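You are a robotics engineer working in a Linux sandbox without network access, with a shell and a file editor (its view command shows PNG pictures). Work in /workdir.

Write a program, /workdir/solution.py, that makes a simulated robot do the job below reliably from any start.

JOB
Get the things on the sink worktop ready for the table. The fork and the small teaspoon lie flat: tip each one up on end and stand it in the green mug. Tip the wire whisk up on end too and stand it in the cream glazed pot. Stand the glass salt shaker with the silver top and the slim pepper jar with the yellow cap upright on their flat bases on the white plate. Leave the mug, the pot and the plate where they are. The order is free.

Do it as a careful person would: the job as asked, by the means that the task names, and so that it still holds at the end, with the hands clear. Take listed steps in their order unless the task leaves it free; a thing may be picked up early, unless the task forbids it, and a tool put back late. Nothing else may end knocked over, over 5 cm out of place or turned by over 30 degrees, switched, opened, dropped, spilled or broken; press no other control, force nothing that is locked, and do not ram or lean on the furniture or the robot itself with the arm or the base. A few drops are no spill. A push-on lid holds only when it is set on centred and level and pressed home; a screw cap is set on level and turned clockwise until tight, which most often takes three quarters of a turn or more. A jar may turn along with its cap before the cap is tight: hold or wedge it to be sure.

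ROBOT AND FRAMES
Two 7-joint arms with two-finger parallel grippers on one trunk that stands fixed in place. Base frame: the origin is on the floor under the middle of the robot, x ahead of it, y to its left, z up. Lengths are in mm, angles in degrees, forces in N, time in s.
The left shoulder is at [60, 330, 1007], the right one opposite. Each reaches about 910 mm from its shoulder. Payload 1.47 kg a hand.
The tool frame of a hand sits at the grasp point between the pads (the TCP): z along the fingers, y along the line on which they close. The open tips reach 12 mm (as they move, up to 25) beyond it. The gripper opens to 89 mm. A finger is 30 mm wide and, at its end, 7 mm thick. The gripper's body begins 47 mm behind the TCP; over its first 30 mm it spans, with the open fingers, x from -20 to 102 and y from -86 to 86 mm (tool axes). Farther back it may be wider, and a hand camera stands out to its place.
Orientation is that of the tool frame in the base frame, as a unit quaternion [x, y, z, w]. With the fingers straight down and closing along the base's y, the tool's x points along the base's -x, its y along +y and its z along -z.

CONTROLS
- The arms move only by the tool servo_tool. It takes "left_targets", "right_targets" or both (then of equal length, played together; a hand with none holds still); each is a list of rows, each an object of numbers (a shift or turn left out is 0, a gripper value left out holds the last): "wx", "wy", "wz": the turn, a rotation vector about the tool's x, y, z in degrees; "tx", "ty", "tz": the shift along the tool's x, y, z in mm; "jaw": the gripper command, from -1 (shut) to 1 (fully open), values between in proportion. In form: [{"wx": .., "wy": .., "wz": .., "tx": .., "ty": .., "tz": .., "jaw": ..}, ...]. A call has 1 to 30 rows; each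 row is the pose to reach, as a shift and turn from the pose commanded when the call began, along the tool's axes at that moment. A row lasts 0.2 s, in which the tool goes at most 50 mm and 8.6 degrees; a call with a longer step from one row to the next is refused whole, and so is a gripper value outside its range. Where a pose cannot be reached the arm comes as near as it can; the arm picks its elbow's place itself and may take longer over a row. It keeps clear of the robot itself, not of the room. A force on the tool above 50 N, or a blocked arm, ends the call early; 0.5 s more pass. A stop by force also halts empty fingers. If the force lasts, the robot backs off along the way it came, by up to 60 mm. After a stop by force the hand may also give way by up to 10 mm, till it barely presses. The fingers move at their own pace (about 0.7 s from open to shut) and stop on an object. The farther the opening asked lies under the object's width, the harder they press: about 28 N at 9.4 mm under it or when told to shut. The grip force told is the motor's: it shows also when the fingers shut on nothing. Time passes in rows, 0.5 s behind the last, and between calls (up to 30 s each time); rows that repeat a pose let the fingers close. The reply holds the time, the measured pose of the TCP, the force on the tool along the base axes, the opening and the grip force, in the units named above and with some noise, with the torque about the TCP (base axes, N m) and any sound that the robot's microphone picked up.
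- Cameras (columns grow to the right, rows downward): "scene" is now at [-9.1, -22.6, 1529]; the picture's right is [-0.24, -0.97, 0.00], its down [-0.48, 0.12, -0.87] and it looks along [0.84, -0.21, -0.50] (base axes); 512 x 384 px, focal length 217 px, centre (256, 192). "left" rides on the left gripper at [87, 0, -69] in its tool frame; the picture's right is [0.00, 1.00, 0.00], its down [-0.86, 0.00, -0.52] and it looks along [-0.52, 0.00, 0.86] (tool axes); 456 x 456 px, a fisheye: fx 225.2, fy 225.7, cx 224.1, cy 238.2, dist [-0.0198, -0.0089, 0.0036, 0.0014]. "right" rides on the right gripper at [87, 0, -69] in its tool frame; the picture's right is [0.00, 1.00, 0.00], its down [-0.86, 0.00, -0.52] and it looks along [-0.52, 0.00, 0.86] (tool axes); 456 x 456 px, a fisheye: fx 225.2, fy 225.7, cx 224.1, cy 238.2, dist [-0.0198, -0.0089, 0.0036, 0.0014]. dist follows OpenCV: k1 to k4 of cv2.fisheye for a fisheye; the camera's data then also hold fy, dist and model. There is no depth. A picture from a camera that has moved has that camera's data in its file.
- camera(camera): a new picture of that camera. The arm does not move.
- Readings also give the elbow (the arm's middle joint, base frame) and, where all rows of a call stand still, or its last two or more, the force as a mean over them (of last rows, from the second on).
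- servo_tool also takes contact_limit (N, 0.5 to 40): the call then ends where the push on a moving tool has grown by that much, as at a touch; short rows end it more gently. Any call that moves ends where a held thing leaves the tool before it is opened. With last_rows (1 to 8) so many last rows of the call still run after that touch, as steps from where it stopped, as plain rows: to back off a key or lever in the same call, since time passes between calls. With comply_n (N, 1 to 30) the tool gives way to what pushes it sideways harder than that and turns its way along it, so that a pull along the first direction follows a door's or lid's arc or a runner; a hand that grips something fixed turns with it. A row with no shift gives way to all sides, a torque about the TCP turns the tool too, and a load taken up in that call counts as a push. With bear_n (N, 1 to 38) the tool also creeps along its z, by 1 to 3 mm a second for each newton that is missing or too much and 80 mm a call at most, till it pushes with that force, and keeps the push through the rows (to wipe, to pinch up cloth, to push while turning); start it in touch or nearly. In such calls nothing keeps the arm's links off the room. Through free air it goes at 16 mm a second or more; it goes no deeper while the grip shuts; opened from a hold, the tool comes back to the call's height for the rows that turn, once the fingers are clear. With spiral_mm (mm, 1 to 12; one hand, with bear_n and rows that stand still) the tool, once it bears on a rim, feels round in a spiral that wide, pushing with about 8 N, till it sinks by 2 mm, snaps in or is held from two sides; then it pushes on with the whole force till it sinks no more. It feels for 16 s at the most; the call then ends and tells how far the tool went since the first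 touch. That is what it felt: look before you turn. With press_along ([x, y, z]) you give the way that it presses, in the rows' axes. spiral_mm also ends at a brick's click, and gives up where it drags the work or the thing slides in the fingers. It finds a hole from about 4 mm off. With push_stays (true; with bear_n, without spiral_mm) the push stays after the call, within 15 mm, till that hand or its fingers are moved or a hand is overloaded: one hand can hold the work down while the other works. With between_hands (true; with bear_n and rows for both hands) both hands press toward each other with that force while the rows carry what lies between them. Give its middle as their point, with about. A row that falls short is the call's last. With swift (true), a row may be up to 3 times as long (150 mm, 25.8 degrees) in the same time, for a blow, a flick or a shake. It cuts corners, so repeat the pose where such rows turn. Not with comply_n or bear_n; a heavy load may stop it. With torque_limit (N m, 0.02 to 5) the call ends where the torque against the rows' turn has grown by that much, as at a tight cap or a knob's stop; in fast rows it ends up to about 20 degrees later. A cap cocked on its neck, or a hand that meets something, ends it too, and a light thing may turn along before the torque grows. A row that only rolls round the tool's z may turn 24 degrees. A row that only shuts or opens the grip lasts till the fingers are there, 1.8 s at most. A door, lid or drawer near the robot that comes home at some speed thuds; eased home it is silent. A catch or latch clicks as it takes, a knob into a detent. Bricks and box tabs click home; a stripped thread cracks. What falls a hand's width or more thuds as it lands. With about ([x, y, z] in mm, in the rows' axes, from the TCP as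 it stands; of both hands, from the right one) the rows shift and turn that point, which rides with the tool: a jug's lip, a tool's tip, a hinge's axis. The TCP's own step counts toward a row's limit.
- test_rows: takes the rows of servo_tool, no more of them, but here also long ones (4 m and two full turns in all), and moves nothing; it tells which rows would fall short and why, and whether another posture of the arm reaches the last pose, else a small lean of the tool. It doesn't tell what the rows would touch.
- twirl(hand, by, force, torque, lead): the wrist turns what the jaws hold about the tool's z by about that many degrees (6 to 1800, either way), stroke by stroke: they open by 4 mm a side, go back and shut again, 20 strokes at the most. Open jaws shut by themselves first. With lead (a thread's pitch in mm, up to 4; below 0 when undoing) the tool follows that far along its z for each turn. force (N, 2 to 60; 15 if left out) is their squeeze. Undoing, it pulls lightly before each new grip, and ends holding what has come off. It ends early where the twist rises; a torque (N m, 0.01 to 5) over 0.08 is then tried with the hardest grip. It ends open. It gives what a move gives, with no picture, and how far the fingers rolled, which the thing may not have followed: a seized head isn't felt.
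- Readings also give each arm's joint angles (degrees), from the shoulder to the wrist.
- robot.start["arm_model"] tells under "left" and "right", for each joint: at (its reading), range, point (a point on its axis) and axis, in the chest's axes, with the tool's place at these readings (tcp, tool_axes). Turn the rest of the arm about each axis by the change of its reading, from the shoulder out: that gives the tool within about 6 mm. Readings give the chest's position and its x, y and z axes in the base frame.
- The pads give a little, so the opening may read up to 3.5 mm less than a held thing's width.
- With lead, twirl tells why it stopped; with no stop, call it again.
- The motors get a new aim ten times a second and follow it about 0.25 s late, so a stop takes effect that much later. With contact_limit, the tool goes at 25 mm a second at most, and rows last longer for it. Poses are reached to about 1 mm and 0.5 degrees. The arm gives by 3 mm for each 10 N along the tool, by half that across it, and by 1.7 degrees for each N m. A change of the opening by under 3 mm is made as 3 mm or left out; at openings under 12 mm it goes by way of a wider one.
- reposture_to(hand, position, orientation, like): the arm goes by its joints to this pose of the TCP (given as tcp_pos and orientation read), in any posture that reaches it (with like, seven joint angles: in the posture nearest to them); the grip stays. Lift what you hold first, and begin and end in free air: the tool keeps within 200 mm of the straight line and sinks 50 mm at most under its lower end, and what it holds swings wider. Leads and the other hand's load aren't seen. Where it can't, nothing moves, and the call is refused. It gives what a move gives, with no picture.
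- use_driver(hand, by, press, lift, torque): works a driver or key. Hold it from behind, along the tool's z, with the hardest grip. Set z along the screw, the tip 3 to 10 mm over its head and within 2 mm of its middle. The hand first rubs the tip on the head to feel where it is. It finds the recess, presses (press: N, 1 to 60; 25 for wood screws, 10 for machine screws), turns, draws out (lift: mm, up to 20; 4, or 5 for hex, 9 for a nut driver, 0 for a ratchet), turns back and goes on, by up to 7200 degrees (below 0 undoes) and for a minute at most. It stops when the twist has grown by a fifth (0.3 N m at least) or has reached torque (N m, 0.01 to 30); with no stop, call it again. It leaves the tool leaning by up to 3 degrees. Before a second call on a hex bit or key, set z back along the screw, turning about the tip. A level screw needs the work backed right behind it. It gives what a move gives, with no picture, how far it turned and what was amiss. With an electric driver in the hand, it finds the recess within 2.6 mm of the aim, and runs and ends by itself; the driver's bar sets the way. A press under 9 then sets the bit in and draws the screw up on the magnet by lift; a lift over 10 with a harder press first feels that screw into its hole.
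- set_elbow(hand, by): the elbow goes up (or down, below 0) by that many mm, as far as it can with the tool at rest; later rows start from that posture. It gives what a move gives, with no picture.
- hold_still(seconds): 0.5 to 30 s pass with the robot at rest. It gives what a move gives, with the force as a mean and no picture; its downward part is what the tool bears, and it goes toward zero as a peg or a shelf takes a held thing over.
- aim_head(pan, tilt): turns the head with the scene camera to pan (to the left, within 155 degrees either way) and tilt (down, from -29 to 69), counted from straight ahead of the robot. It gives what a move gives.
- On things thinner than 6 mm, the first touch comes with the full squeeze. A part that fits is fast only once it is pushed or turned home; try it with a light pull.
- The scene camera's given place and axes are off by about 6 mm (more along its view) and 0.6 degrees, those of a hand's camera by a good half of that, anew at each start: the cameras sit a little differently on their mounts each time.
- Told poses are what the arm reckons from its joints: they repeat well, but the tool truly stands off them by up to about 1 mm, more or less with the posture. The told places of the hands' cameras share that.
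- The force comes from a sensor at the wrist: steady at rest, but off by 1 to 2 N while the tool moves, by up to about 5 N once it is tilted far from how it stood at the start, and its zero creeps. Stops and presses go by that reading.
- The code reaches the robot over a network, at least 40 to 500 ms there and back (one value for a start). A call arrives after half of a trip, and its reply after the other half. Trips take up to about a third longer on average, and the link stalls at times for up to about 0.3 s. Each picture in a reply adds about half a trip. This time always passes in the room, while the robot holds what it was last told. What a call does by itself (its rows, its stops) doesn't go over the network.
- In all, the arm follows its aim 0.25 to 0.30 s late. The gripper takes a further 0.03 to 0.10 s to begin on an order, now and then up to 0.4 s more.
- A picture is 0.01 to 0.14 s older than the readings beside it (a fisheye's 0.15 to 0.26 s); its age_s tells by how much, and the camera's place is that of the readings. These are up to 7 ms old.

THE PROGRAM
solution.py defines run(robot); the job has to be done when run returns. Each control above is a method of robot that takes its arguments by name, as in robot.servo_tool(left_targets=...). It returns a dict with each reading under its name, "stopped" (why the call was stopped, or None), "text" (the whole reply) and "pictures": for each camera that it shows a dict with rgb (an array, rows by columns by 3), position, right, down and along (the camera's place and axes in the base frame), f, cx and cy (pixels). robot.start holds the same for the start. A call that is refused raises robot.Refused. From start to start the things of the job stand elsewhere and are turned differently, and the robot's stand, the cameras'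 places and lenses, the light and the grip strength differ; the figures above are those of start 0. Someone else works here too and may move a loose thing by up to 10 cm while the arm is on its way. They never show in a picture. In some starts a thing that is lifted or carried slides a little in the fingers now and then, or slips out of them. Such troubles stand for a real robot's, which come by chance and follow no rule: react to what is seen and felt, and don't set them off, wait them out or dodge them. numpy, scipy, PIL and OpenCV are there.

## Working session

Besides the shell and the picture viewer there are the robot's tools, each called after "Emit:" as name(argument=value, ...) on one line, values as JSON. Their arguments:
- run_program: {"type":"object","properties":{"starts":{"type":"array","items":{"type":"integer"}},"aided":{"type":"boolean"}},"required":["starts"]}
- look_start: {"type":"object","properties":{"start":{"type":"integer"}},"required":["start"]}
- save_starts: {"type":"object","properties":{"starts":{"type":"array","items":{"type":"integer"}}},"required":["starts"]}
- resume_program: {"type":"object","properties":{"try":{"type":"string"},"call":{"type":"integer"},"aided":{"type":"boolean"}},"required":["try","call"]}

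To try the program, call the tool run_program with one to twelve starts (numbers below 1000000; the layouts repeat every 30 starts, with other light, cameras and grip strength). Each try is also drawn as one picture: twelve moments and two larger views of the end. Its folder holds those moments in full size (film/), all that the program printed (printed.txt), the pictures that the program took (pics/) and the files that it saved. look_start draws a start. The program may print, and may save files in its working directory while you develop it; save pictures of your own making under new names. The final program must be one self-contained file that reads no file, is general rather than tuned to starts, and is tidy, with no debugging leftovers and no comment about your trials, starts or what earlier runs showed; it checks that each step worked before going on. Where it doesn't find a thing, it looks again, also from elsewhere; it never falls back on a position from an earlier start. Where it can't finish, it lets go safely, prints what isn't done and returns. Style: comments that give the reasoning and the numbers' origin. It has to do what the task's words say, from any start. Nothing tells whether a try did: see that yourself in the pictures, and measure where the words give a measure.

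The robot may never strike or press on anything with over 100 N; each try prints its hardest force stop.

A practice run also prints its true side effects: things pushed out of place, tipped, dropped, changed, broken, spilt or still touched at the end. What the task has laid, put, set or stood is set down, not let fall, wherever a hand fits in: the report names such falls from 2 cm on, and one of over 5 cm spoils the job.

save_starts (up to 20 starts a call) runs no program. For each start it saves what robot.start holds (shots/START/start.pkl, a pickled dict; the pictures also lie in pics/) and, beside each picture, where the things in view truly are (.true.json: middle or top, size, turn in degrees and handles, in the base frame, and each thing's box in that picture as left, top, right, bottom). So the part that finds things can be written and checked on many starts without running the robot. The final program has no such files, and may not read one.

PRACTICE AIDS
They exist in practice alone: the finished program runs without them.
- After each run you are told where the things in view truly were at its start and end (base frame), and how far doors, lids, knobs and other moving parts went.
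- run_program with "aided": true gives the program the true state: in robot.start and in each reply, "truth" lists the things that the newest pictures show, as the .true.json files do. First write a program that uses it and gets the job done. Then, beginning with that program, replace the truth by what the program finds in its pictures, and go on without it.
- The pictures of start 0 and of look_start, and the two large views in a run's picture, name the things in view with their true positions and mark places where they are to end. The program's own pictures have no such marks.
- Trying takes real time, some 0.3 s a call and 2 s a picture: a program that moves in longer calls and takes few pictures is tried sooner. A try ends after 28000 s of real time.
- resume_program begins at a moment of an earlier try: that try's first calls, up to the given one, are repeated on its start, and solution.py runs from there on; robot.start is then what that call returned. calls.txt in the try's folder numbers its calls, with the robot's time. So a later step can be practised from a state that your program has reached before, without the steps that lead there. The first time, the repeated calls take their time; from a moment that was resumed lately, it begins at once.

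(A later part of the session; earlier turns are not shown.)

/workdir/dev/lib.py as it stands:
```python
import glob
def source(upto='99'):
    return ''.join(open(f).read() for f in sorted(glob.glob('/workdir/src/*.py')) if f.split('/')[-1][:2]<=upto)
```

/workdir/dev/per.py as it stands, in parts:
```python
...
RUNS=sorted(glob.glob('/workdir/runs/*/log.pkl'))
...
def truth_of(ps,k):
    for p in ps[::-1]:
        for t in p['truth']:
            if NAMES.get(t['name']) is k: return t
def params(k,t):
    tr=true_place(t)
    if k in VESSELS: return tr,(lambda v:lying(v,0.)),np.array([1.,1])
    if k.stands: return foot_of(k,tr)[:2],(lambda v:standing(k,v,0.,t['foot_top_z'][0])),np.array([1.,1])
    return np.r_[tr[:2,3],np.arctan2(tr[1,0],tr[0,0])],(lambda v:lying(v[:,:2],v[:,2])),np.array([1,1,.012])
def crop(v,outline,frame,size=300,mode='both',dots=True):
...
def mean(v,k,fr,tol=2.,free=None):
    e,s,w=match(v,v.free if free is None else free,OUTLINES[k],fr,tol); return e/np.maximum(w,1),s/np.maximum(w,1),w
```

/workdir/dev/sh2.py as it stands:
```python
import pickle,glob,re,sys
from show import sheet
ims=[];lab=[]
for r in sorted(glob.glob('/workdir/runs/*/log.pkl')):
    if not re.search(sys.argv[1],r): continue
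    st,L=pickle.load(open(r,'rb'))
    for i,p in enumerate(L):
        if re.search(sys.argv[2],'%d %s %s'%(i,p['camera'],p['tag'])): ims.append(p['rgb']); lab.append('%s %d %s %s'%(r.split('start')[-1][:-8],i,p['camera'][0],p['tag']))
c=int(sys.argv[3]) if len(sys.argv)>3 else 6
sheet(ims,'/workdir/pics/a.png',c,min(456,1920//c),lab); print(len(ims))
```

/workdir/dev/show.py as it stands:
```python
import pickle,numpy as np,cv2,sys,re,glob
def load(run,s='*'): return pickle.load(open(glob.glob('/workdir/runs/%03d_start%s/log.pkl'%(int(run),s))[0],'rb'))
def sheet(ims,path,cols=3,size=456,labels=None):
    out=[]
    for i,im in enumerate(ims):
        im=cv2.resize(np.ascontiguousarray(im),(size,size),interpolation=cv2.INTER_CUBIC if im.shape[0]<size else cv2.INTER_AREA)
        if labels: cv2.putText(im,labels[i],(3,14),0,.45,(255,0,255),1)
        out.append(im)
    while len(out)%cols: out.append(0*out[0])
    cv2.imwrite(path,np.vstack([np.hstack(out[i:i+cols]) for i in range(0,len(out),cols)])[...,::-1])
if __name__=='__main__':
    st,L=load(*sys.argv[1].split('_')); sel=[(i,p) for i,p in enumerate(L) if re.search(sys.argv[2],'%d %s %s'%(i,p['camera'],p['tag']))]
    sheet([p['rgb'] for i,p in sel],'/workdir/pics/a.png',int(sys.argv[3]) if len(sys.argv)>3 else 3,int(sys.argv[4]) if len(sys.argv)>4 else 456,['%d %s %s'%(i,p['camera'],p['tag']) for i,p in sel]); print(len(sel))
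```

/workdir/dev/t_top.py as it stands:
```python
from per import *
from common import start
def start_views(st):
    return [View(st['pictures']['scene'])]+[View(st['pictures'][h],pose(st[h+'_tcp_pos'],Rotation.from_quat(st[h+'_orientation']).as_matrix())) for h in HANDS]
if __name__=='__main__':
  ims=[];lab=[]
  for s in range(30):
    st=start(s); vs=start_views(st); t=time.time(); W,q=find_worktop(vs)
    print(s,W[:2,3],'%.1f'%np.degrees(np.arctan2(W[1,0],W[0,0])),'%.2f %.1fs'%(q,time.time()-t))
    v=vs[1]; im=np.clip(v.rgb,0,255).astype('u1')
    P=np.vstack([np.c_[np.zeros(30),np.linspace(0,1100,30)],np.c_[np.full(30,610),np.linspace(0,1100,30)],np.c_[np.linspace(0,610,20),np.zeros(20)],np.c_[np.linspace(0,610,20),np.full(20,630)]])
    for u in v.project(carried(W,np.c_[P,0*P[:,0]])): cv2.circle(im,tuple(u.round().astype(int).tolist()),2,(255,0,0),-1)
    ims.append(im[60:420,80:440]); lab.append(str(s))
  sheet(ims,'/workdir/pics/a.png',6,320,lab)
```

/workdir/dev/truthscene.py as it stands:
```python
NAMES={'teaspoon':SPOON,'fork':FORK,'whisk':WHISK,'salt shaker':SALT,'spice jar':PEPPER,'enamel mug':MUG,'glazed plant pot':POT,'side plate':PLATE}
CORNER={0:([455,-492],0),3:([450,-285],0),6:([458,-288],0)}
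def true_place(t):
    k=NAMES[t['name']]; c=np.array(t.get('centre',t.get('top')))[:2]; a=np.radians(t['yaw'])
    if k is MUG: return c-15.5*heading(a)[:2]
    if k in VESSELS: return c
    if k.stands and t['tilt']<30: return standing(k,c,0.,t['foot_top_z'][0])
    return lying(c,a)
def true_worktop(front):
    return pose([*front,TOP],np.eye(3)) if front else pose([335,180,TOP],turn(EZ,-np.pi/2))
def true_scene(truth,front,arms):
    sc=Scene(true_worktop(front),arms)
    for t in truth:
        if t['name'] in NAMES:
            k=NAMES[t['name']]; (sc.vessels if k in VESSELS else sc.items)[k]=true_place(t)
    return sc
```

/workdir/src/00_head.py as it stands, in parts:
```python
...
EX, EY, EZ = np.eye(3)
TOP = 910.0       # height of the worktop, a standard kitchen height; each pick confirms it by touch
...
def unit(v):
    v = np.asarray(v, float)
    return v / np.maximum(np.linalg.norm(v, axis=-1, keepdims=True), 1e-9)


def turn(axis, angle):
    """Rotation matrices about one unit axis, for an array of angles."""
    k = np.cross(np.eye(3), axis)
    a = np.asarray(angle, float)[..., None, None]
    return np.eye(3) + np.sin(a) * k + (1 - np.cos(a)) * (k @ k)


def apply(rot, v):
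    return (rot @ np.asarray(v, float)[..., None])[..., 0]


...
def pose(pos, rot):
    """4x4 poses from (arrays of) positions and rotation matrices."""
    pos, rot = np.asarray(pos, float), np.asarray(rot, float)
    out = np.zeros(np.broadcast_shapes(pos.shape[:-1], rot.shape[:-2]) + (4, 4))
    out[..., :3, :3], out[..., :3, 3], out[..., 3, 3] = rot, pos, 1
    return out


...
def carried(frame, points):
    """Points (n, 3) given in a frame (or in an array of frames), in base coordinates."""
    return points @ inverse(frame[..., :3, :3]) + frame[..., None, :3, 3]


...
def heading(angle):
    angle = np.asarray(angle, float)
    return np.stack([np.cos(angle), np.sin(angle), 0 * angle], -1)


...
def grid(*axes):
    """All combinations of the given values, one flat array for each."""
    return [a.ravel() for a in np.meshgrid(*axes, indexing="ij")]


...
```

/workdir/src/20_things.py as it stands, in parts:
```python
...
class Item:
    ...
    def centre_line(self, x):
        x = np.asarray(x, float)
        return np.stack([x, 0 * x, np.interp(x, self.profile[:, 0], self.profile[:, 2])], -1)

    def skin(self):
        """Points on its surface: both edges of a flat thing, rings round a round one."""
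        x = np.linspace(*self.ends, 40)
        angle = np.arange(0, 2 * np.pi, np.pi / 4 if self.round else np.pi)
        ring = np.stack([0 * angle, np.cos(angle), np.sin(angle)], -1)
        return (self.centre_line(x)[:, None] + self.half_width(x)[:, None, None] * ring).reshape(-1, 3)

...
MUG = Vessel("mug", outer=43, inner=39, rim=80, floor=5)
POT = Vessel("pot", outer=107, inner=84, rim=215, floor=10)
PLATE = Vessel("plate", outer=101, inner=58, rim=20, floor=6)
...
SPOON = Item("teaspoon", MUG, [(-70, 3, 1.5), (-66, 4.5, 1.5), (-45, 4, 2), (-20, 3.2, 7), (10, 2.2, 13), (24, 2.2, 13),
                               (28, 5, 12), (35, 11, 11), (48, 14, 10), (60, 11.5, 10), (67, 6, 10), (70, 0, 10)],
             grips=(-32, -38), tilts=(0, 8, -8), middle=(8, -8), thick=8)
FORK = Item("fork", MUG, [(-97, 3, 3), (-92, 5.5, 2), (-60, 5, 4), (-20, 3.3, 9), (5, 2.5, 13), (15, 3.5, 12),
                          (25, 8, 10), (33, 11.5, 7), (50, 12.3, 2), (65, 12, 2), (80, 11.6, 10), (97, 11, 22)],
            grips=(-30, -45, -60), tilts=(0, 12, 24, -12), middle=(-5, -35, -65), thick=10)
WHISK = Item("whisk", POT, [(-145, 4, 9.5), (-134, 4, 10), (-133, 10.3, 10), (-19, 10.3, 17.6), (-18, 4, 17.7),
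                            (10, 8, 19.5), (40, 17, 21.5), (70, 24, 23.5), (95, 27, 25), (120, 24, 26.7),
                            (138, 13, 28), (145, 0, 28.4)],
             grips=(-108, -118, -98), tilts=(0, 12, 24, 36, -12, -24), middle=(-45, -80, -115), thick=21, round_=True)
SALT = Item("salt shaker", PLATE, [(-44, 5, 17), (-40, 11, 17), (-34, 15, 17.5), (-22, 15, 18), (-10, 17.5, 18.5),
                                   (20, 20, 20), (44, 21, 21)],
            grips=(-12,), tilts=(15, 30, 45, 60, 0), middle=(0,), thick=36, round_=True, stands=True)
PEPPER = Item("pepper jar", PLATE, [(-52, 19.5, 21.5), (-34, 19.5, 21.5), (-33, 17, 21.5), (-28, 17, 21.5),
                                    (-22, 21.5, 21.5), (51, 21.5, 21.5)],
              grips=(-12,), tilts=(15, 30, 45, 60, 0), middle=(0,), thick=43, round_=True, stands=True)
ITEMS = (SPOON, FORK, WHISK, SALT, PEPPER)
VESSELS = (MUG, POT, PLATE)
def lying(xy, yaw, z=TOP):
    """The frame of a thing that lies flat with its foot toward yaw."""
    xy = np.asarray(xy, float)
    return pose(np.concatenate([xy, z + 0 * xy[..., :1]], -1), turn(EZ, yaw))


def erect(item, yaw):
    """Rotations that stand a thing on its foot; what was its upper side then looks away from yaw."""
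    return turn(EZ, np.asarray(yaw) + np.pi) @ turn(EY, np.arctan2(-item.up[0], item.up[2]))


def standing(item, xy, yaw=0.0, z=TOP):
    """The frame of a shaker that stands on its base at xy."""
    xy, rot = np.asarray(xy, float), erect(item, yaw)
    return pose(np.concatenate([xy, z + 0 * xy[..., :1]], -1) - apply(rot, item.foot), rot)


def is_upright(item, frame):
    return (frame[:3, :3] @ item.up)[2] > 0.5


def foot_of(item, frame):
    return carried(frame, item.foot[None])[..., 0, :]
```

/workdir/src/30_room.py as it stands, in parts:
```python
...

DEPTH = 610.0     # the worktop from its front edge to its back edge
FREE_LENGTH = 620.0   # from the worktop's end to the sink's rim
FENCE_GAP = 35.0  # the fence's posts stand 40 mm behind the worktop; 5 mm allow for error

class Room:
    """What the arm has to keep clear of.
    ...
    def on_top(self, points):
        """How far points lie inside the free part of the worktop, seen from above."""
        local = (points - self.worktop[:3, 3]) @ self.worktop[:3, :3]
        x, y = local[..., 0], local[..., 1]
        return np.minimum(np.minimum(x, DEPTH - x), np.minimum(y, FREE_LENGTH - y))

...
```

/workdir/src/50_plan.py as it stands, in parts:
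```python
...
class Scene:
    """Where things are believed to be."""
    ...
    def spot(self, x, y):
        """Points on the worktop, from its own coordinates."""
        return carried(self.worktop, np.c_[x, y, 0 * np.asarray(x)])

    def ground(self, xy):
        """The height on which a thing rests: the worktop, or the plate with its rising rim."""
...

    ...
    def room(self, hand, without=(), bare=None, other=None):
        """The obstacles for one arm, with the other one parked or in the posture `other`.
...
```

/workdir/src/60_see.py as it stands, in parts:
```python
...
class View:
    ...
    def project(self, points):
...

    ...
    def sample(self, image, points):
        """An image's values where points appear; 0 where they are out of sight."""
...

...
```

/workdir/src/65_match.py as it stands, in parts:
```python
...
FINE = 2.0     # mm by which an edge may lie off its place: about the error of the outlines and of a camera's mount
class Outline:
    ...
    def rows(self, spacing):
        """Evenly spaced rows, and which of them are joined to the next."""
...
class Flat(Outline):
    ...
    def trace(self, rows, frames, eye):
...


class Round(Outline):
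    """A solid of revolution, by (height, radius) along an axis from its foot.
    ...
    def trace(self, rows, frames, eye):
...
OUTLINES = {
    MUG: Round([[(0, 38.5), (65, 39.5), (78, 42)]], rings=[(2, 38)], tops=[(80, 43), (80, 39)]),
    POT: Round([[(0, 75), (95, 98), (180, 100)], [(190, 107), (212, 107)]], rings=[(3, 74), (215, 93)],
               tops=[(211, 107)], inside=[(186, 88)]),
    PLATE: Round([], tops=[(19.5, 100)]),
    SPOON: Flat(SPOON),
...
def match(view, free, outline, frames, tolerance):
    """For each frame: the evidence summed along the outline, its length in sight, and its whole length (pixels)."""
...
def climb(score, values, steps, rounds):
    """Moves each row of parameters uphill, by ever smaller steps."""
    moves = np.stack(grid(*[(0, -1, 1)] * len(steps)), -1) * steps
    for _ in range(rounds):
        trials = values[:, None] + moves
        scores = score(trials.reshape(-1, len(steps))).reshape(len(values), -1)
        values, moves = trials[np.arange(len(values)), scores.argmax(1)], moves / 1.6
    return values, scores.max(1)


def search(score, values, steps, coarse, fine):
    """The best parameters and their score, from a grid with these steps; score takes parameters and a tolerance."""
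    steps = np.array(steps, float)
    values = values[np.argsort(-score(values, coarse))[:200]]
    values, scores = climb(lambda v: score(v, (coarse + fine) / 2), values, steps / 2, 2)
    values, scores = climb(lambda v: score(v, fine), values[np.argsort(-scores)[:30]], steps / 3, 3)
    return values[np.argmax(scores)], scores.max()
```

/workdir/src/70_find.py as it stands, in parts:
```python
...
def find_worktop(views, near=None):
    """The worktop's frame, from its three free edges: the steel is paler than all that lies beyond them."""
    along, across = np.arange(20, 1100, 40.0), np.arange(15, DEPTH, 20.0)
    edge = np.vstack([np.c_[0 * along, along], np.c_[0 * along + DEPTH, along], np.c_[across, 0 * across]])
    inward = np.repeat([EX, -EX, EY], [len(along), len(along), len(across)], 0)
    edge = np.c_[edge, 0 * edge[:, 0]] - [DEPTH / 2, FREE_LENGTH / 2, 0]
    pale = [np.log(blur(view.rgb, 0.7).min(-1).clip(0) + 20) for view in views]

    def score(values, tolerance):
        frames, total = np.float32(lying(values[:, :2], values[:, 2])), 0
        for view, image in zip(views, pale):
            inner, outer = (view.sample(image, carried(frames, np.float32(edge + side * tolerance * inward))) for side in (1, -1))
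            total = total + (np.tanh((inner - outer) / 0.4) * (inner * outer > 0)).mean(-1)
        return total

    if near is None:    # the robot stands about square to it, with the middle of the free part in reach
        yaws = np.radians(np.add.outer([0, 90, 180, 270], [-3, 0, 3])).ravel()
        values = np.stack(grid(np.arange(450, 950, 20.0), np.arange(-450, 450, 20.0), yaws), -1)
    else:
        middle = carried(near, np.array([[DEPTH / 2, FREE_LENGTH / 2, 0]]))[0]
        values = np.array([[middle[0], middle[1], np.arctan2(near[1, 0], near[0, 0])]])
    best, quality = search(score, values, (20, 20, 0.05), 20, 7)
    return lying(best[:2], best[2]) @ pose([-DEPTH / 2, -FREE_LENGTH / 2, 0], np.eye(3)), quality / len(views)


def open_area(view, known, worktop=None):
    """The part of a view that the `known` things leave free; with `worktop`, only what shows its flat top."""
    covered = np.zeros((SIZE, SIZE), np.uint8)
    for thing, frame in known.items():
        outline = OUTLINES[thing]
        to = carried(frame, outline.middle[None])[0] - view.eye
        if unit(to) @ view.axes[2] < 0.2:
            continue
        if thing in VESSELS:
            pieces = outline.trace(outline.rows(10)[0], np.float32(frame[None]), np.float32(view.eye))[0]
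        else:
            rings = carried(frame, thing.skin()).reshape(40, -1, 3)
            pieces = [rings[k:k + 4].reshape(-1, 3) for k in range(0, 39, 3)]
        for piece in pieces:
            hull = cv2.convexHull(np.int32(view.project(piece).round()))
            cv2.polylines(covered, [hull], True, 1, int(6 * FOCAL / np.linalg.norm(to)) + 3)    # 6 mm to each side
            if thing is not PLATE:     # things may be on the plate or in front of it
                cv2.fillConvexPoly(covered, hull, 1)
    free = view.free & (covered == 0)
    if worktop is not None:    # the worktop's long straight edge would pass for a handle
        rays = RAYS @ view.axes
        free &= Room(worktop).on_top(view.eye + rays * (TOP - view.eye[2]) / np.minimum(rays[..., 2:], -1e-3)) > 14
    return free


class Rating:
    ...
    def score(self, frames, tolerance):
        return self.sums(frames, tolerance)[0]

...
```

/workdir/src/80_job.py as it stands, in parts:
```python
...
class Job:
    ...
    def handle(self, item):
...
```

```bash
cd /workdir; python3 - <<'E'
s=open('src/30_room.py').read()
s=s.replace("DEPTH = 610.0 ","DEPTH = 616.0 ").replace("FENCE_GAP = 35.0  # the fence's posts stand 40 mm behind","FENCE_GAP = 30.0  # the fence's posts stand 35 mm behind")
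open('src/30_room.py','w').write(s)
s=open('src/65_match.py').read()
s=s[:s.index('def search(')]+'''def search(score, values, steps, coarse, fine):
    """The best few distinct parameters, from a grid with these steps; score takes parameters and a tolerance."""
    steps = np.array(steps, float)
    values = values[np.argsort(-score(values, coarse))[:200]]
    values, scores = climb(lambda v: score(v, (coarse + fine) / 2), values, steps / 2, 2)
    best = []
    for row in values[np.argsort(-scores)]:
        if len(best) < 8 and all(np.abs((row - other) / steps).max() > 0.7 for other in best):
            best.append(row)
    values, scores = climb(lambda v: score(v, fine), np.array(best), steps / 3, 3)
    return values[np.argsort(-scores)]
'''
open('src/65_match.py','w').write(s)
s=open('src/70_find.py').read()
s=s.replace('''    best, quality = search(score, values, (20, 20, 0.05), 20, 7)
    return lying(best[:2], best[2]) @ pose([-DEPTH / 2, -FREE_LENGTH / 2, 0], np.eye(3)), quality / len(views)
''','''    best = search(score, values, (20, 20, 0.05), 20, 7 if near is None else 4)[0]
    frame = lying(best[:2], best[2]) @ pose([-DEPTH / 2, -FREE_LENGTH / 2, 0], np.eye(3))
    return frame, score(best[None], 7)[0] / len(views)
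''')
s=s[:s.index('\n\ndef open_area')]
s+='''

def open_area(view, known):
    """The part of a view that the `known` things leave free."""
    covered = np.zeros((SIZE, SIZE), np.uint8)
    for thing, frame in known.items():
        outline = OUTLINES[thing]
        to = carried(frame, outline.middle[None])[0] - view.eye
        if unit(to) @ view.axes[2] < 0.2:
            continue
        if thing in VESSELS:
            pieces = outline.trace(outline.rows(10)[0], np.float32(frame[None]), np.float32(view.eye))[0]
        else:
            rings = carried(frame, thing.skin()).reshape(40, -1, 3)
            pieces = [rings[k:k + 4].reshape(-1, 3) for k in range(0, 39, 3)]
        for piece in pieces:
            hull = cv2.convexHull(np.int32(view.project(piece).round()))
            cv2.polylines(covered, [hull], True, 1, int(6 * FOCAL / np.linalg.norm(to)) + 3)    # 6 mm to each side
            if thing is not PLATE:     # things may be on the plate or in front of it
                cv2.fillConvexPoly(covered, hull, 1)
    return view.free & (covered == 0)


class Rating:
    """How well a view shows a thing in given frames, leaving out what the `known` things cover."""

    def __init__(self, scene, thing, view, known):
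        self.thing, self.view = thing, view
        rays = RAYS @ view.axes
        inside = Room(scene.worktop).on_top(view.eye + rays * (TOP - view.eye[2]) / np.minimum(rays[..., 2:], -1e-3))
        # The worktop's own edge would pass for a handle or a flank; only what stands is seen against the room.
        free = open_area(view, known)
        self.free = {False: free & (inside > 14), True: free & ((inside > 14) | (inside < -10))}

    def __call__(self, frames, tolerance):
        """The mean evidence along the outline, and the share of the outline that is in sight."""
        thing, view = self.thing, self.view
        upright = thing in VESSELS or is_upright(thing, frames[0])
        evidence, seen, whole = match(view, self.free[upright], OUTLINES[thing], frames, tolerance)
        if thing in (SALT, PEPPER):
            yellow = view.sample(view.yellow, carried(frames, thing.centre_line([thing.ends[0] + 8])))[:, 0]
            evidence = evidence + seen * (0.15 * (yellow - 0.6) if thing is PEPPER else -0.3 * yellow)
        # An outline of few pixels says less, since it fits by chance more easily.
        return np.array([evidence, seen]) / np.maximum(whole, 250)


def resting(scene, thing, values):
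    """Frames on the worktop or the plate, from rows of x, y and, for a thing that lies, its yaw."""
    if thing in VESSELS:
        return lying(values, 0.0)
    z = scene.ground(values[:, :2])[:, None]
    return lying(values[:, :2], values[:, 2], z) if values.shape[1] == 3 else standing(thing, values, 0.0, z)


def values_of(thing, frame):
    if thing in VESSELS:
        return frame[:2, 3]
    if is_upright(thing, frame):
        return foot_of(thing, frame)[:2]
    return np.r_[frame[:2, 3], np.arctan2(frame[1, 0], frame[0, 0])]


class Fit:
    """A thing fitted to each view by itself, within about 10 mm: the cameras' mounts are off, each in its own way."""

    def __init__(self, scene, ratings, values):
        thing, fits, rated = ratings[0].thing, [], []
        for rating in ratings:
            fit = climb(lambda v: rating(resting(scene, thing, v), FINE)[0], values[None],
                        np.array([4, 4, 0.04])[:len(values)], 4)[0]
            fits.append(fit[0])
            rated.append(rating(resting(scene, thing, fit), FINE)[:, 0])
        scores, seen = np.array(rated).T
        distances = [np.linalg.norm(rating.view.eye - np.r_[values[:2], TOP]) for rating in ratings]
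        weights = np.maximum(scores, 1e-3) ** 2 / np.square(distances)
        self.frame = resting(scene, thing, np.average(fits, 0, weights)[None])[0]
        self.total, self.quality, self.seen = scores.sum(), scores.max(), seen.max()


def seek(scene, ratings, around, reach):
    """The best fit of a thing at rest within `reach` of a point."""
    thing, span = ratings[0].thing, np.arange(4, 700, 9.0)
    spots = scene.spot(*grid(span, span))
    spots = spots[(Room(scene.worktop).on_top(spots) > 0) & (np.linalg.norm(spots[:, :2] - around, axis=1) < reach), :2]
    index, yaw = grid(np.arange(len(spots)), np.radians(np.arange(0, 360, 9)))

    def best_of(values):
        found = search(lambda v, tolerance: sum(rating(resting(scene, thing, v), tolerance)[0] for rating in ratings),
                       values, (9, 9, 0.16)[:values.shape[1]], 5.5, FINE)
        return max((Fit(scene, ratings, row) for row in found[:5]), key=lambda fit: fit.total)

    if thing in (SPOON, FORK, WHISK):
        return best_of(np.c_[spots[index], yaw])
    return best_of(spots)
'''
open('src/70_find.py','w').write(s)
E
cd dev; cat > t_ves.py <<'E'
from per import *
from t_top import start_views
for r in RUNS[int(sys.argv[1])::2]:
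    if '009' in r: continue
    st,L=pickle.load(open(r,'rb')); W0=find_worktop(start_views(st))[0]
    ps=[p for p in L if p['tag']=='survey'][:4]; vs=[view(p) for p in ps]
    W,q=find_worktop(vs,W0); print(r[14:-8],W0[:2,3],W[:2,3],'%.2f'%q)
    sc=Scene(W,{}); known={}
    for k in (POT,MUG,PLATE,PEPPER,WHISK,SALT,FORK,SPOON):
        t=time.time(); f=seek(sc,[Rating(sc,k,v,known) for v in vs],W[:2,3],2000); known[k]=f.frame; tr=truth_of(ps,k)
        if k in VESSELS: sc.vessels[k]=f.frame[:2,3]
        v=values_of(k,f.frame); e=v-params(k,tr)[0] if len(v)==len(params(k,tr)[0]) else v
        if len(e)==3: e[2]=np.degrees((e[2]+np.pi)%(2*np.pi)-np.pi)
        t=time.time()-t
        f2=seek(sc,[Rating(sc,k,v,{**known,**{o:(true_place(truth_of(ps,o))) for o in ITEMS}}) for v in vs],W[:2,3],2000)
        print('   %-12s tot %.2f q %.2f seen %.1f  false %.2f %.2f  %.1fs'%(k.name,f.total,f.quality,f.seen,f2.total,f2.quality,t),e.round())
E
export OMP_NUM_THREADS=1; time (python3 t_ves.py 0 >o0 & python3 t_ves.py 1 >o1; wait); cat o0 o1 | sort -s -k1,1
```

```text
   fork         tot 0.47 q 0.16 seen 1.0  false 0.05 0.03  3.1s [ 1. -1.  0.]
   fork         tot 0.32 q 0.18 seen 1.0  false 0.02 0.02  2.9s [-2. -6.  0.]
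   fork         tot 0.19 q 0.16 seen 1.0  false 0.06 0.03  3.0s [-6. -6. -1.]
   fork         tot 0.35 q 0.14 seen 1.0  false 0.06 0.04  2.9s [5. 1. 0.]
   fork         tot 0.14 q 0.11 seen 0.9  false 0.04 0.03  2.9s [-7. -8.  0.]
   fork         tot 0.07 q 0.12 seen 1.0  false 0.02 0.02  2.9s [-2. -8. -0.]
   fork         tot 0.29 q 0.19 seen 0.9  false 0.01 0.01  2.6s [-2. -5. -0.]
   fork         tot 0.32 q 0.12 seen 1.0  false 0.06 0.05  3.0s [-2. -3. -1.]
   fork         tot 0.28 q 0.19 seen 0.8  false 0.02 0.02  2.8s [ 1. -3.  0.]
   fork         tot 0.06 q 0.04 seen 0.6  false 0.05 0.04  3.1s [-86.  28.  23.]
   mug          tot 0.69 q 0.26 seen 0.9  false 0.01 0.01  0.6s [-1. -1.]
   mug          tot 1.20 q 0.41 seen 1.0  false 0.03 0.03  0.5s [-4. -4.]
   mug          tot 0.71 q 0.30 seen 1.0  false 0.02 0.02  0.5s [ 1. -4.]
   mug          tot 1.30 q 0.38 seen 1.0  false 0.04 0.02  0.6s [ 3. -1.]
   mug          tot 1.05 q 0.40 seen 1.0  false 0.00 0.00  0.5s [ 1. -3.]
   mug          tot 0.57 q 0.30 seen 0.8  false 0.05 0.03  0.8s [ 4. -8.]
   mug          tot 1.11 q 0.38 seen 1.0  false 0.04 0.03  0.6s [-4. -4.]
   mug          tot 0.33 q 0.25 seen 0.9  false 0.03 0.02  0.6s [-0.  0.]
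   mug          tot 1.02 q 0.33 seen 1.0  false 0.02 0.01  0.6s [ 0. -0.]
   mug          tot 0.44 q 0.37 seen 0.9  false 0.01 0.01  0.6s [ 2. -3.]
   pepper jar   tot 0.33 q 0.31 seen 0.8  false 0.01 0.01  0.4s [-2.  2.]
   pepper jar   tot 0.28 q 0.26 seen 0.6  false 0.02 0.02  0.4s [-1. -0.]
   pepper jar   tot 0.62 q 0.33 seen 0.7  false 0.02 0.01  0.4s [-1. -4.]
   pepper jar   tot 0.30 q 0.30 seen 0.7  false 0.02 0.02  0.4s [ 4. -0.]
   pepper jar   tot 0.27 q 0.27 seen 0.7  false 0.02 0.02  0.4s [7. 7.]
   pepper jar   tot 0.25 q 0.20 seen 0.6  false 0.03 0.02  0.4s [-4. -2.]
   pepper jar   tot 0.29 q 0.29 seen 0.6  false 0.02 0.02  0.3s [-1.  1.]
   pepper jar   tot 0.38 q 0.32 seen 0.8  false 0.02 0.01  0.4s [ 1. -1.]
   pepper jar   tot 0.35 q 0.30 seen 0.7  false 0.02 0.02  0.4s [-1. -1.]
   pepper jar   tot 0.67 q 0.29 seen 1.0  false 0.00 0.00  0.4s [ 3. -2.]
   plate        tot 1.79 q 0.64 seen 1.0  false 0.01 0.01  0.3s [ 1. -1.]
   plate        tot 1.49 q 0.42 seen 1.0  false 0.00 0.00  0.3s [-2. -2.]
   plate        tot 1.54 q 0.60 seen 1.0  false 0.09 0.06  0.4s [ 1. -5.]
   plate        tot 1.34 q 0.50 seen 0.9  false 0.01 0.01  0.3s [5. 3.]
   plate        tot 1.57 q 0.57 seen 1.0  false 0.16 0.06  0.4s [ 4. -3.]
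   plate        tot 1.56 q 0.45 seen 1.0  false 0.04 0.04  0.4s [-3. -4.]
   plate        tot 1.57 q 0.45 seen 1.0  false 0.00 0.00  0.3s [-2. -1.]
   plate        tot 1.37 q 0.64 seen 1.0  false 0.04 0.03  0.3s [ 1. -3.]
   plate        tot 1.49 q 0.55 seen 0.9  false 0.00 0.00  0.3s [ 0. -0.]
   plate        tot 1.79 q 0.66 seen 1.0  false 0.11 0.09  0.3s [ 3. -3.]
   pot          tot 0.34 q 0.10 seen 0.7  false 0.00 0.00  1.5s [-1.  0.]
   pot          tot 0.31 q 0.14 seen 0.9  false 0.01 0.01  1.5s [ 1. -2.]
   pot          tot 0.46 q 0.16 seen 0.9  false 0.00 0.00  1.5s [-2. -3.]
   pot          tot 0.37 q 0.19 seen 1.0  false 0.09 0.08  1.3s [ 7. -2.]
   pot          tot 0.44 q 0.15 seen 0.9  false 0.00 0.00  1.3s [1. 3.]
   pot          tot 0.56 q 0.28 seen 1.0  false 0.01 0.01  1.4s [-1. -5.]
   pot          tot 0.31 q 0.15 seen 0.9  false 0.02 0.02  1.4s [ 2. -2.]
   pot          tot 0.35 q 0.10 seen 0.7  false 0.01 0.01  1.4s [-1. -3.]
   pot          tot 0.22 q 0.09 seen 0.8  false 0.04 0.04  1.4s [1. 0.]
   pot          tot 0.51 q 0.20 seen 1.0  false 0.00 0.00  1.4s [ 7. -1.]
   salt shaker  tot 0.34 q 0.13 seen 0.5  false 0.01 0.01  0.4s [-1. -1.]
   salt shaker  tot 0.22 q 0.16 seen 0.6  false 0.03 0.02  0.3s [ 1. -1.]
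   salt shaker  tot 0.03 q 0.02 seen 0.0  false 0.03 0.02  0.4s [497. 335.]
   salt shaker  tot 0.20 q 0.17 seen 0.8  false 0.03 0.02  0.4s [ 4. -0.]
   salt shaker  tot 0.31 q 0.13 seen 0.6  false 0.03 0.03  0.4s [ 5. -3.]
   salt shaker  tot 0.78 q 0.23 seen 0.8  false 0.04 0.02  0.4s [-2. -5.]
   salt shaker  tot 0.21 q 0.16 seen 0.6  false 0.03 0.02  0.3s [-0. -1.]
   salt shaker  tot 0.36 q 0.12 seen 0.5  false 0.05 0.03  0.4s [ 0. -4.]
   salt shaker  tot 0.37 q 0.20 seen 0.7  false 0.02 0.02  0.3s [-2.  0.]
   salt shaker  tot 0.65 q 0.28 seen 0.8  false 0.02 0.02  0.4s [ 2. -2.]
   teaspoon     tot 0.32 q 0.21 seen 0.7  false 0.03 0.03  1.9s [-0. -2.  0.]
   teaspoon     tot 0.27 q 0.24 seen 0.6  false 0.04 0.02  1.9s [-4.  0. -0.]
   teaspoon     tot 0.36 q 0.16 seen 0.7  false 0.04 0.02  1.9s [ 2. -4. -1.]
   teaspoon     tot 0.25 q 0.18 seen 0.6  false 0.07 0.04  2.0s [ 4. -4. -1.]
   teaspoon     tot 0.26 q 0.19 seen 0.6  false 0.04 0.04  1.8s [-2. -6.  0.]
   teaspoon     tot 0.28 q 0.19 seen 0.7  false 0.04 0.02  2.0s [-2. -5.  0.]
   teaspoon     tot 0.27 q 0.23 seen 0.6  false 0.03 0.02  2.0s [-4.  1. -1.]
   teaspoon     tot 0.16 q 0.17 seen 0.7  false 0.04 0.04  2.0s [-1. -1. -1.]
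   teaspoon     tot 0.52 q 0.20 seen 0.8  false 0.03 0.03  2.0s [ 3. -1.  0.]
   teaspoon     tot 0.08 q 0.04 seen 0.2  false 0.08 0.04  1.9s [  9. 273.  42.]
   whisk        tot 0.78 q 0.41 seen 1.0  false 0.04 0.03  6.0s [-0. -1.  1.]
   whisk        tot 0.69 q 0.26 seen 1.0  false 0.03 0.02  5.8s [-9. -0.  1.]
   whisk        tot 0.48 q 0.29 seen 0.9  false 0.06 0.03  5.9s [-3. -3.  0.]
   whisk        tot 0.52 q 0.24 seen 1.0  false 0.04 0.03  5.8s [3. 2. 1.]
   whisk        tot 0.68 q 0.33 seen 1.0  false 0.03 0.03  5.9s [-1. -3.  1.]
   whisk        tot 0.83 q 0.32 seen 1.0  false 0.04 0.02  5.6s [-4. -6. -0.]
   whisk        tot 0.76 q 0.28 seen 1.0  false 0.04 0.02  5.6s [-5.  0.  1.]
   whisk        tot 0.63 q 0.38 seen 1.0  false 0.16 0.10  6.0s [2. 1. 1.]
   whisk        tot 0.77 q 0.31 seen 1.0  false 0.02 0.01  5.9s [-0. -0.  1.]
   whisk        tot 0.73 q 0.28 seen 1.0  false 0.03 0.02  5.8s [ 1. -3.  0.]
013_start0 [ 460.85 -490.  ] [ 459.48 -493.74] 0.32
013_start13 [362.55 189.39] [358.49 187.83] 0.32
013_start4 [360.06 197.96] [356.73 187.96] 0.28
017_start4 [360.06 197.96] [356.73 187.96] 0.28
018_start103 [355.42 189.46] [357.48 187.44] 0.29
018_start108 [311.42 188.06] [310.79 183.06] 0.30
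018_start116 [358.81 190.86] [359.22 185.76] 0.31
018_start119 [304.7  184.99] [309.96 182.39] 0.26
018_start96 [ 447.8  -287.57] [ 462.17 -290.58] 0.39
018_start97 [355.4  182.23] [360.08 186.44] 0.31
real	2m21.745s
user	4m39.256s
sys	0m1.209s
```

```bash
cd /workdir; cat >> src/70_find.py <<'E'


class Sunk(Outline):
    """A utensil's outline without the part that the wall of its vessel hides."""

    def __init__(self, item, xy):
        self.whole, self.vessel, self.xy = OUTLINES[item], item.vessel, np.float32(xy)
        super().__init__(self.whole.strokes, self.whole.middle, self.whole.radius)

    def trace(self, rows, frames, eye):
        points, shown = self.whole.trace(rows, frames, eye)
        below = self.vessel.rim - points[..., 2]
        crossing = points[..., :2] + (below / (eye[2] - points[..., 2]))[..., None] * (eye[:2] - points[..., :2])
        out = np.linalg.norm(crossing - self.xy, axis=-1)
        # The rim's own edges are left out too.
        mouth = out < self.vessel.inner - 4
        return points, shown & (mouth | ((below < 0) & (out > self.vessel.outer + 3)))


def leaning(item, xy, values):
    """Frames of a utensil that rests against its vessel's rim.

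    A row gives the direction of that place on the rim, how far the foot is set back from the middle,
    aside and off the floor, and the turn about its own length.
    """
    vessel, (toward, back, aside, up, roll) = item.vessel, values.T
    foot = -back[:, None] * heading(toward) + aside[:, None] * heading(toward + np.pi / 2) + (vessel.floor + up)[:, None] * EZ
    line = unit((vessel.inner - 5 * item.round) * heading(toward) + vessel.rim * EZ - foot)
    rot = turn(EZ, np.arctan2(line[:, 1], line[:, 0])) @ turn(EY, np.arccos(line[:, 2])) @ erect(item, roll)
    return pose(foot + np.r_[xy, 0] - apply(rot, item.foot), rot)


def seek_inside(scene, item, views, known):
    """The best frame for a utensil in its vessel, and the mean evidence for it in the views."""
    xy, size = scene.vessels[item.vessel], item.vessel.inner
    outline, free = Sunk(item, xy), [open_area(view, known) for view in views]

    def score(values, tolerance):
        sums = [match(view, area, outline, leaning(item, xy, values), tolerance) for view, area in zip(views, free)]
        return np.mean([evidence / np.maximum(whole, 250) for evidence, _, whole in sums], 0)

    values = np.stack(grid(np.radians(np.arange(0, 360, 6)), size * np.array([-0.15, 0.1, 0.35, 0.6]),
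                           size * np.linspace(-0.5, 0.5, 5), [3, 18], [0] if item.round else np.arange(6) * np.pi / 3), -1)
    best = search(score, values, (0.1, size / 4, size / 4, 12, 1), 5, 2.5)[:1]
    return leaning(item, xy, best)[0], score(best, 2.5)[0]
E
python3 - <<'E'
s=open('/workdir/src/65_match.py').read()
s=s.replace('''    moves = np.stack(grid(*[(0, -1, 1)] * len(steps)), -1) * steps
''','''    moves = np.stack(grid(*[(0, -1, 1)] * len(steps)), -1)
    moves = moves[np.abs(moves).sum(1) <= 3 - (len(steps) > 3)] * steps
''')
open('/workdir/src/65_match.py','w').write(s)
E
cd dev; cat > t_in.py <<'E'
from per import *
from t_top import start_views
ims=[];lab=[]
for r in RUNS:
    if '009' in r or '013' in r: continue
    st,L=pickle.load(open(r,'rb')); sc=Scene(find_worktop(start_views(st))[0],{}); frames={}
    for k in (SPOON,FORK,WHISK):
        ps=[p for p in L if p['tag']=='check '+k.name][-2:]
        if len(ps)<2: continue
        vs=[view(p) for p in ps]; V=k.vessel
        f=Fit(sc,[Rating(sc,V,v,{}) for v in vs],true_place(truth_of(ps,V))); sc.vessels[V]=f.frame[:2,3]
        known={}
        for j in ([WHISK] if k is WHISK else [FORK,SPOON]):
            t=time.time(); fr,q=seek_inside(sc,j,vs,known); tr=truth_of(ps,j)
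            inside=tr is not None and np.linalg.norm(tr['centre'][:2]-sc.vessels[V])<V.inner+15
            c=carried(fr,OUTLINES[j].middle[None])[0]
            print(r[14:-8],'after',k.name,'vq %.2f'%f.quality,j.name,'IN ' if inside else 'out','%.2f'%q,(c-tr['centre']).round() if inside else '','%.1fs'%(time.time()-t))
            if inside: known[j]=fr
            for v in vs: ims+=crop(v,Sunk(j,sc.vessels[V]),fr,mode='rgb'); lab.append('%s %s %.2f %d'%(r.split('start')[-1][:-8],j.name[:5],q,inside))
        fr,q=seek_inside(sc,j,vs,known); print('      again %.2f'%q)
sheet(ims,'/workdir/pics/a.png',10,192,lab)
E
python3 t_in.py
```

```text
018_start103 after fork vq 0.31 fork IN  0.30 [4. 1. 2.] 0.8s
018_start103 after fork vq 0.31 teaspoon out 0.13  0.3s
      again 0.13
018_start103 after whisk vq 0.28 whisk IN  0.02 [7. 3. 1.] 0.9s
      again 0.02
018_start108 after teaspoon vq 0.26 fork out 0.07  0.7s
018_start108 after teaspoon vq 0.26 teaspoon IN  0.11 [ 3. -3.  8.] 0.4s
      again 0.08
018_start108 after fork vq 0.25 fork IN  0.26 [ 3. -2.  0.] 0.8s
018_start108 after fork vq 0.25 teaspoon IN  0.13 [ 1. -0.  6.] 0.3s
      again 0.05
018_start108 after whisk vq 0.26 whisk IN  -0.03 [-13. -38.  18.] 0.9s
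      again 0.02
018_start116 after teaspoon vq 0.29 fork out 0.08  0.8s
018_start116 after teaspoon vq 0.29 teaspoon IN  0.17 [ 5. -2.  2.] 0.3s
      again 0.04
018_start116 after fork vq 0.25 fork IN  0.25 [13. -0.  7.] 0.8s
018_start116 after fork vq 0.25 teaspoon IN  0.07 [19. -1. 20.] 0.3s
      again 0.07
018_start116 after whisk vq 0.16 whisk IN  0.01 [-9. 10.  9.] 0.9s
      again 0.01
018_start119 after teaspoon vq 0.30 fork out 0.12  0.8s
018_start119 after teaspoon vq 0.30 teaspoon IN  0.12 [-5.  3. -0.] 0.4s
      again 0.09
018_start119 after fork vq 0.29 fork IN  0.16 [ 4. -5. -2.] 0.8s
018_start119 after fork vq 0.29 teaspoon IN  0.08 [ 10. -22.  18.] 0.4s
      again 0.08
018_start119 after whisk vq 0.12 whisk IN  0.12 [ 3.  7. -7.] 0.9s
      again 0.00
018_start96 after teaspoon vq 0.31 fork out 0.05  0.8s
018_start96 after teaspoon vq 0.31 teaspoon IN  0.15 [ 0. -5.  0.] 0.4s
      again 0.08
018_start96 after fork vq 0.29 fork IN  0.31 [-0.  1. -4.] 0.8s
018_start96 after fork vq 0.29 teaspoon IN  0.10 [-31. -69.  29.] 0.4s
      again 0.04
018_start96 after whisk vq 0.17 whisk IN  0.00 [ 9.  6. 14.] 0.8s
      again 0.01
018_start97 after teaspoon vq 0.34 fork out 0.08  0.7s
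018_start97 after teaspoon vq 0.34 teaspoon IN  0.13 [ 7. -3. -2.] 0.4s
      again 0.08
018_start97 after fork vq 0.29 fork IN  0.23 [-2.  2. -1.] 0.8s
018_start97 after fork vq 0.29 teaspoon IN  0.11 [14. -4. 17.] 0.4s
      again 0.05
018_start97 after whisk vq 0.24 whisk IN  -0.02 [-33.  13.  29.] 0.9s
      again 0.02
```

View /workdir/pics/a.png

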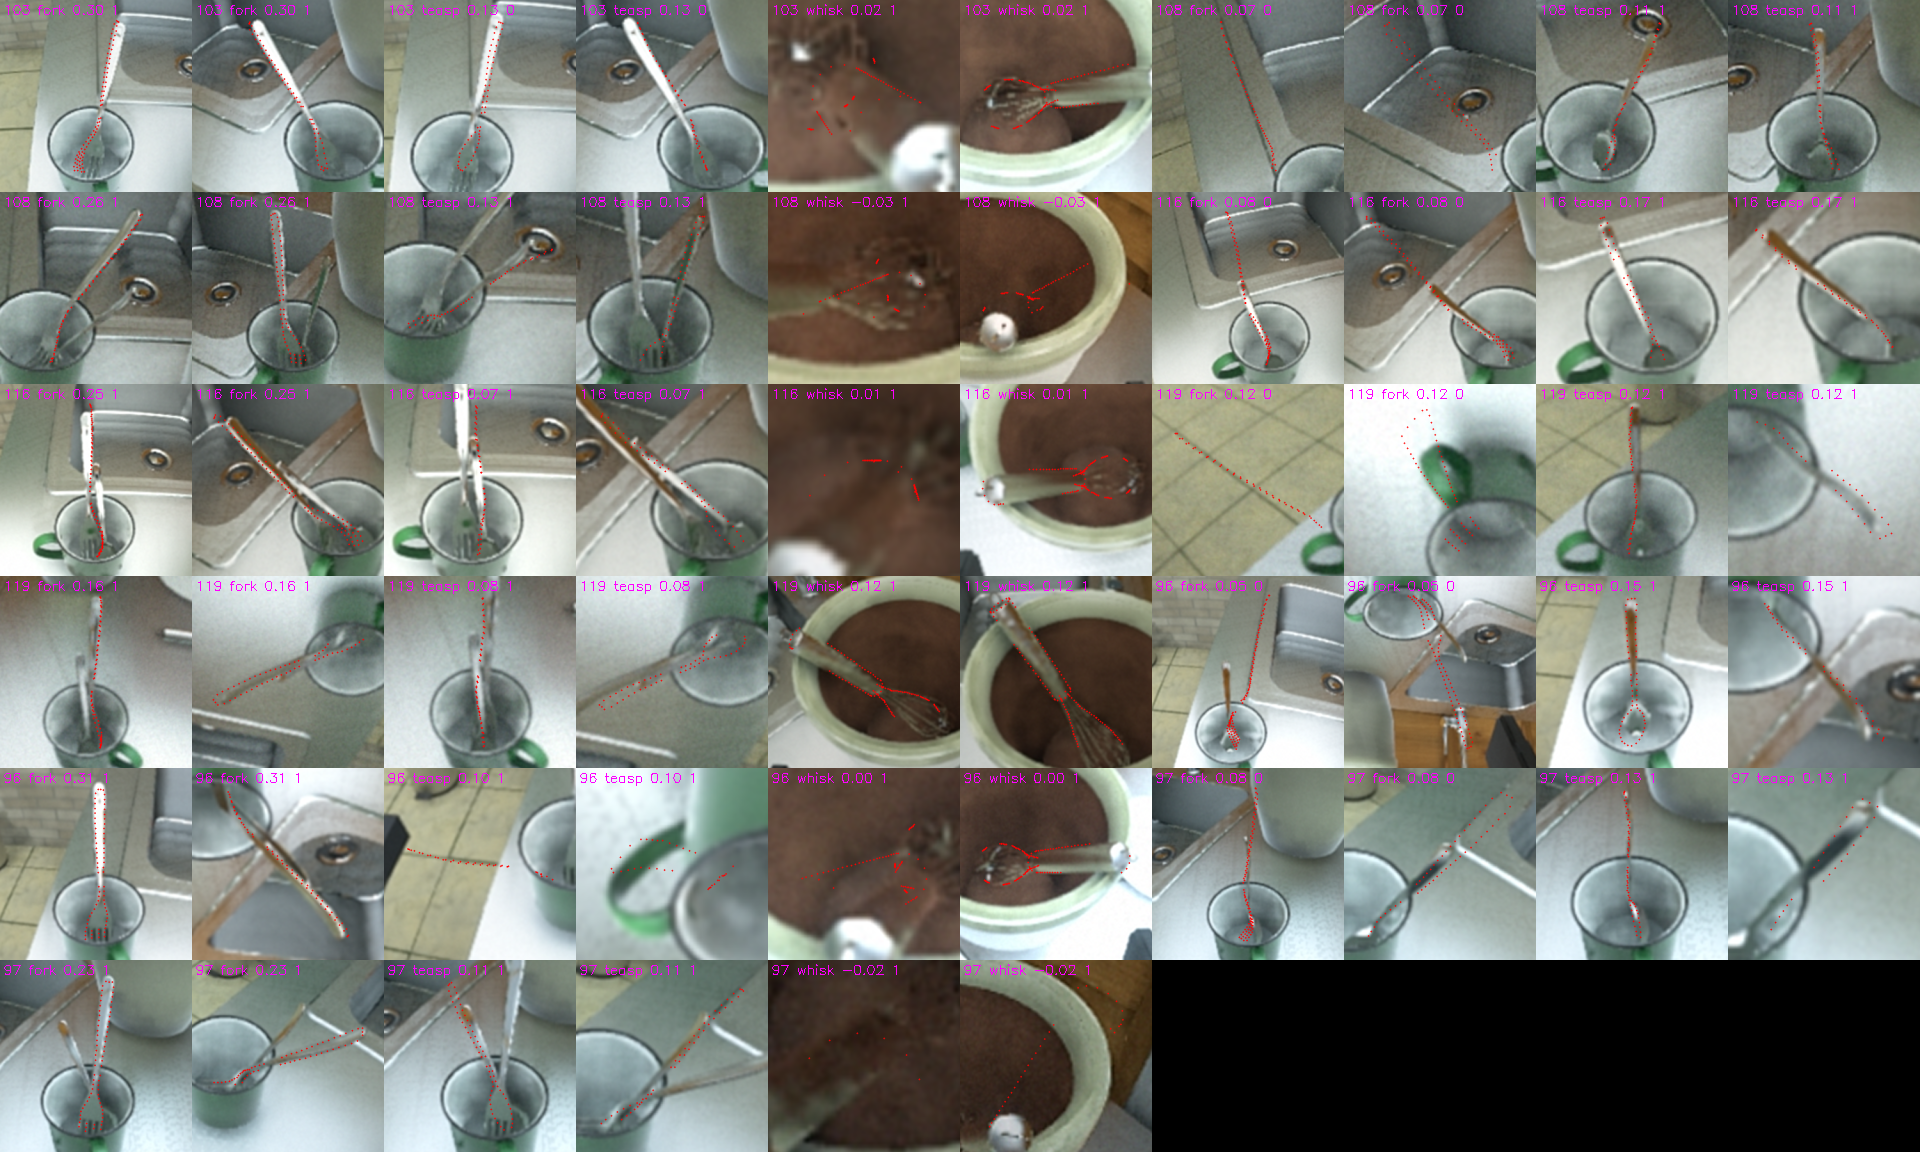

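```bash
cd /workdir; python3 - <<'E'
s=open('src/70_find.py').read()
s=s.replace('''        self.whole, self.vessel, self.xy = OUTLINES[item], item.vessel, np.float32(xy)
''','''        self.vessel, self.xy = item.vessel, np.float32(xy)
        # In the pot the whisk mirrors the brown wall, all but the upper part of its handle.
        self.whole = Round([[(200, 10.3), (278, 10.3)]], tops=[(278, 10.3)], item=WHISK) if item is WHISK else OUTLINES[item]
''')
s=s.replace('''        return np.mean([evidence / np.maximum(whole, 250) for evidence, _, whole in sums], 0)
''','''        each = [evidence / np.maximum(whole, 150) for evidence, _, whole in sums]
        # A line of the floor or the sink may fit in one view, but hardly in all.
        return (np.mean(each, 0) + np.min(each, 0)) / 2
''')
open('src/70_find.py','w').write(s)
E
cd dev; python3 t_in.py | cut -c1-90;  python3 sh2.py '018_start' 'check whisk' 6
```

```text
018_start103 after fork vq 0.31 fork IN  0.29 [4. 0. 1.] 0.8s
018_start103 after fork vq 0.31 teaspoon out 0.07  0.3s
      again 0.07
018_start103 after whisk vq 0.28 whisk IN  0.04 [ 38. -31.  36.] 0.5s
      again 0.03
018_start108 after teaspoon vq 0.26 fork out 0.03  0.7s
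018_start108 after teaspoon vq 0.26 teaspoon IN  0.16 [ 3. -3.  8.] 0.4s
      again 0.10
018_start108 after fork vq 0.25 fork IN  0.28 [ 2. -3.  1.] 0.8s
018_start108 after fork vq 0.25 teaspoon IN  0.17 [2. 1. 4.] 0.3s
      again 0.05
018_start108 after whisk vq 0.26 whisk IN  0.04 [ 54. -42.  18.] 0.4s
      again 0.02
018_start116 after teaspoon vq 0.29 fork out 0.07  0.8s
018_start116 after teaspoon vq 0.29 teaspoon IN  0.30 [ 5. -1.  5.] 0.3s
      again 0.06
018_start116 after fork vq 0.25 fork IN  0.26 [ 1. -9. -5.] 0.9s
018_start116 after fork vq 0.25 teaspoon IN  0.07 [20. 18. 20.] 0.3s
      again 0.06
018_start116 after whisk vq 0.16 whisk IN  0.06 [ 77. -31.  35.] 0.5s
      again 0.02
018_start119 after teaspoon vq 0.30 fork out 0.09  0.8s
018_start119 after teaspoon vq 0.30 teaspoon IN  0.17 [-5.  4. -2.] 0.4s
      again 0.06
018_start119 after fork vq 0.29 fork IN  0.19 [ 2. -3. -3.] 0.8s
018_start119 after fork vq 0.29 teaspoon IN  0.09 [-12.  49.  28.] 0.4s
      again 0.06
018_start119 after whisk vq 0.12 whisk IN  0.12 [-5. -0. -3.] 0.5s
      again 0.03
018_start96 after teaspoon vq 0.31 fork out 0.05  0.8s
018_start96 after teaspoon vq 0.31 teaspoon IN  0.19 [ 1. -4. -1.] 0.4s
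      again 0.06
018_start96 after fork vq 0.29 fork IN  0.34 [-0.  2. -4.] 0.8s
018_start96 after fork vq 0.29 teaspoon IN  0.11 [-27. -64.  22.] 0.4s
      again 0.05
018_start96 after whisk vq 0.17 whisk IN  0.04 [14. 40. 21.] 0.5s
      again 0.03
018_start97 after teaspoon vq 0.34 fork out 0.08  0.8s
018_start97 after teaspoon vq 0.34 teaspoon IN  0.15 [ 7. -4. -0.] 0.3s
      again 0.01
018_start97 after fork vq 0.29 fork IN  0.26 [-1.  4. -2.] 0.7s
018_start97 after fork vq 0.29 teaspoon IN  0.17 [-1. -3.  0.] 0.4s
      again 0.05
018_start97 after whisk vq 0.24 whisk IN  0.03 [ 88. -18.  35.] 0.5s
      again 0.01
12
```

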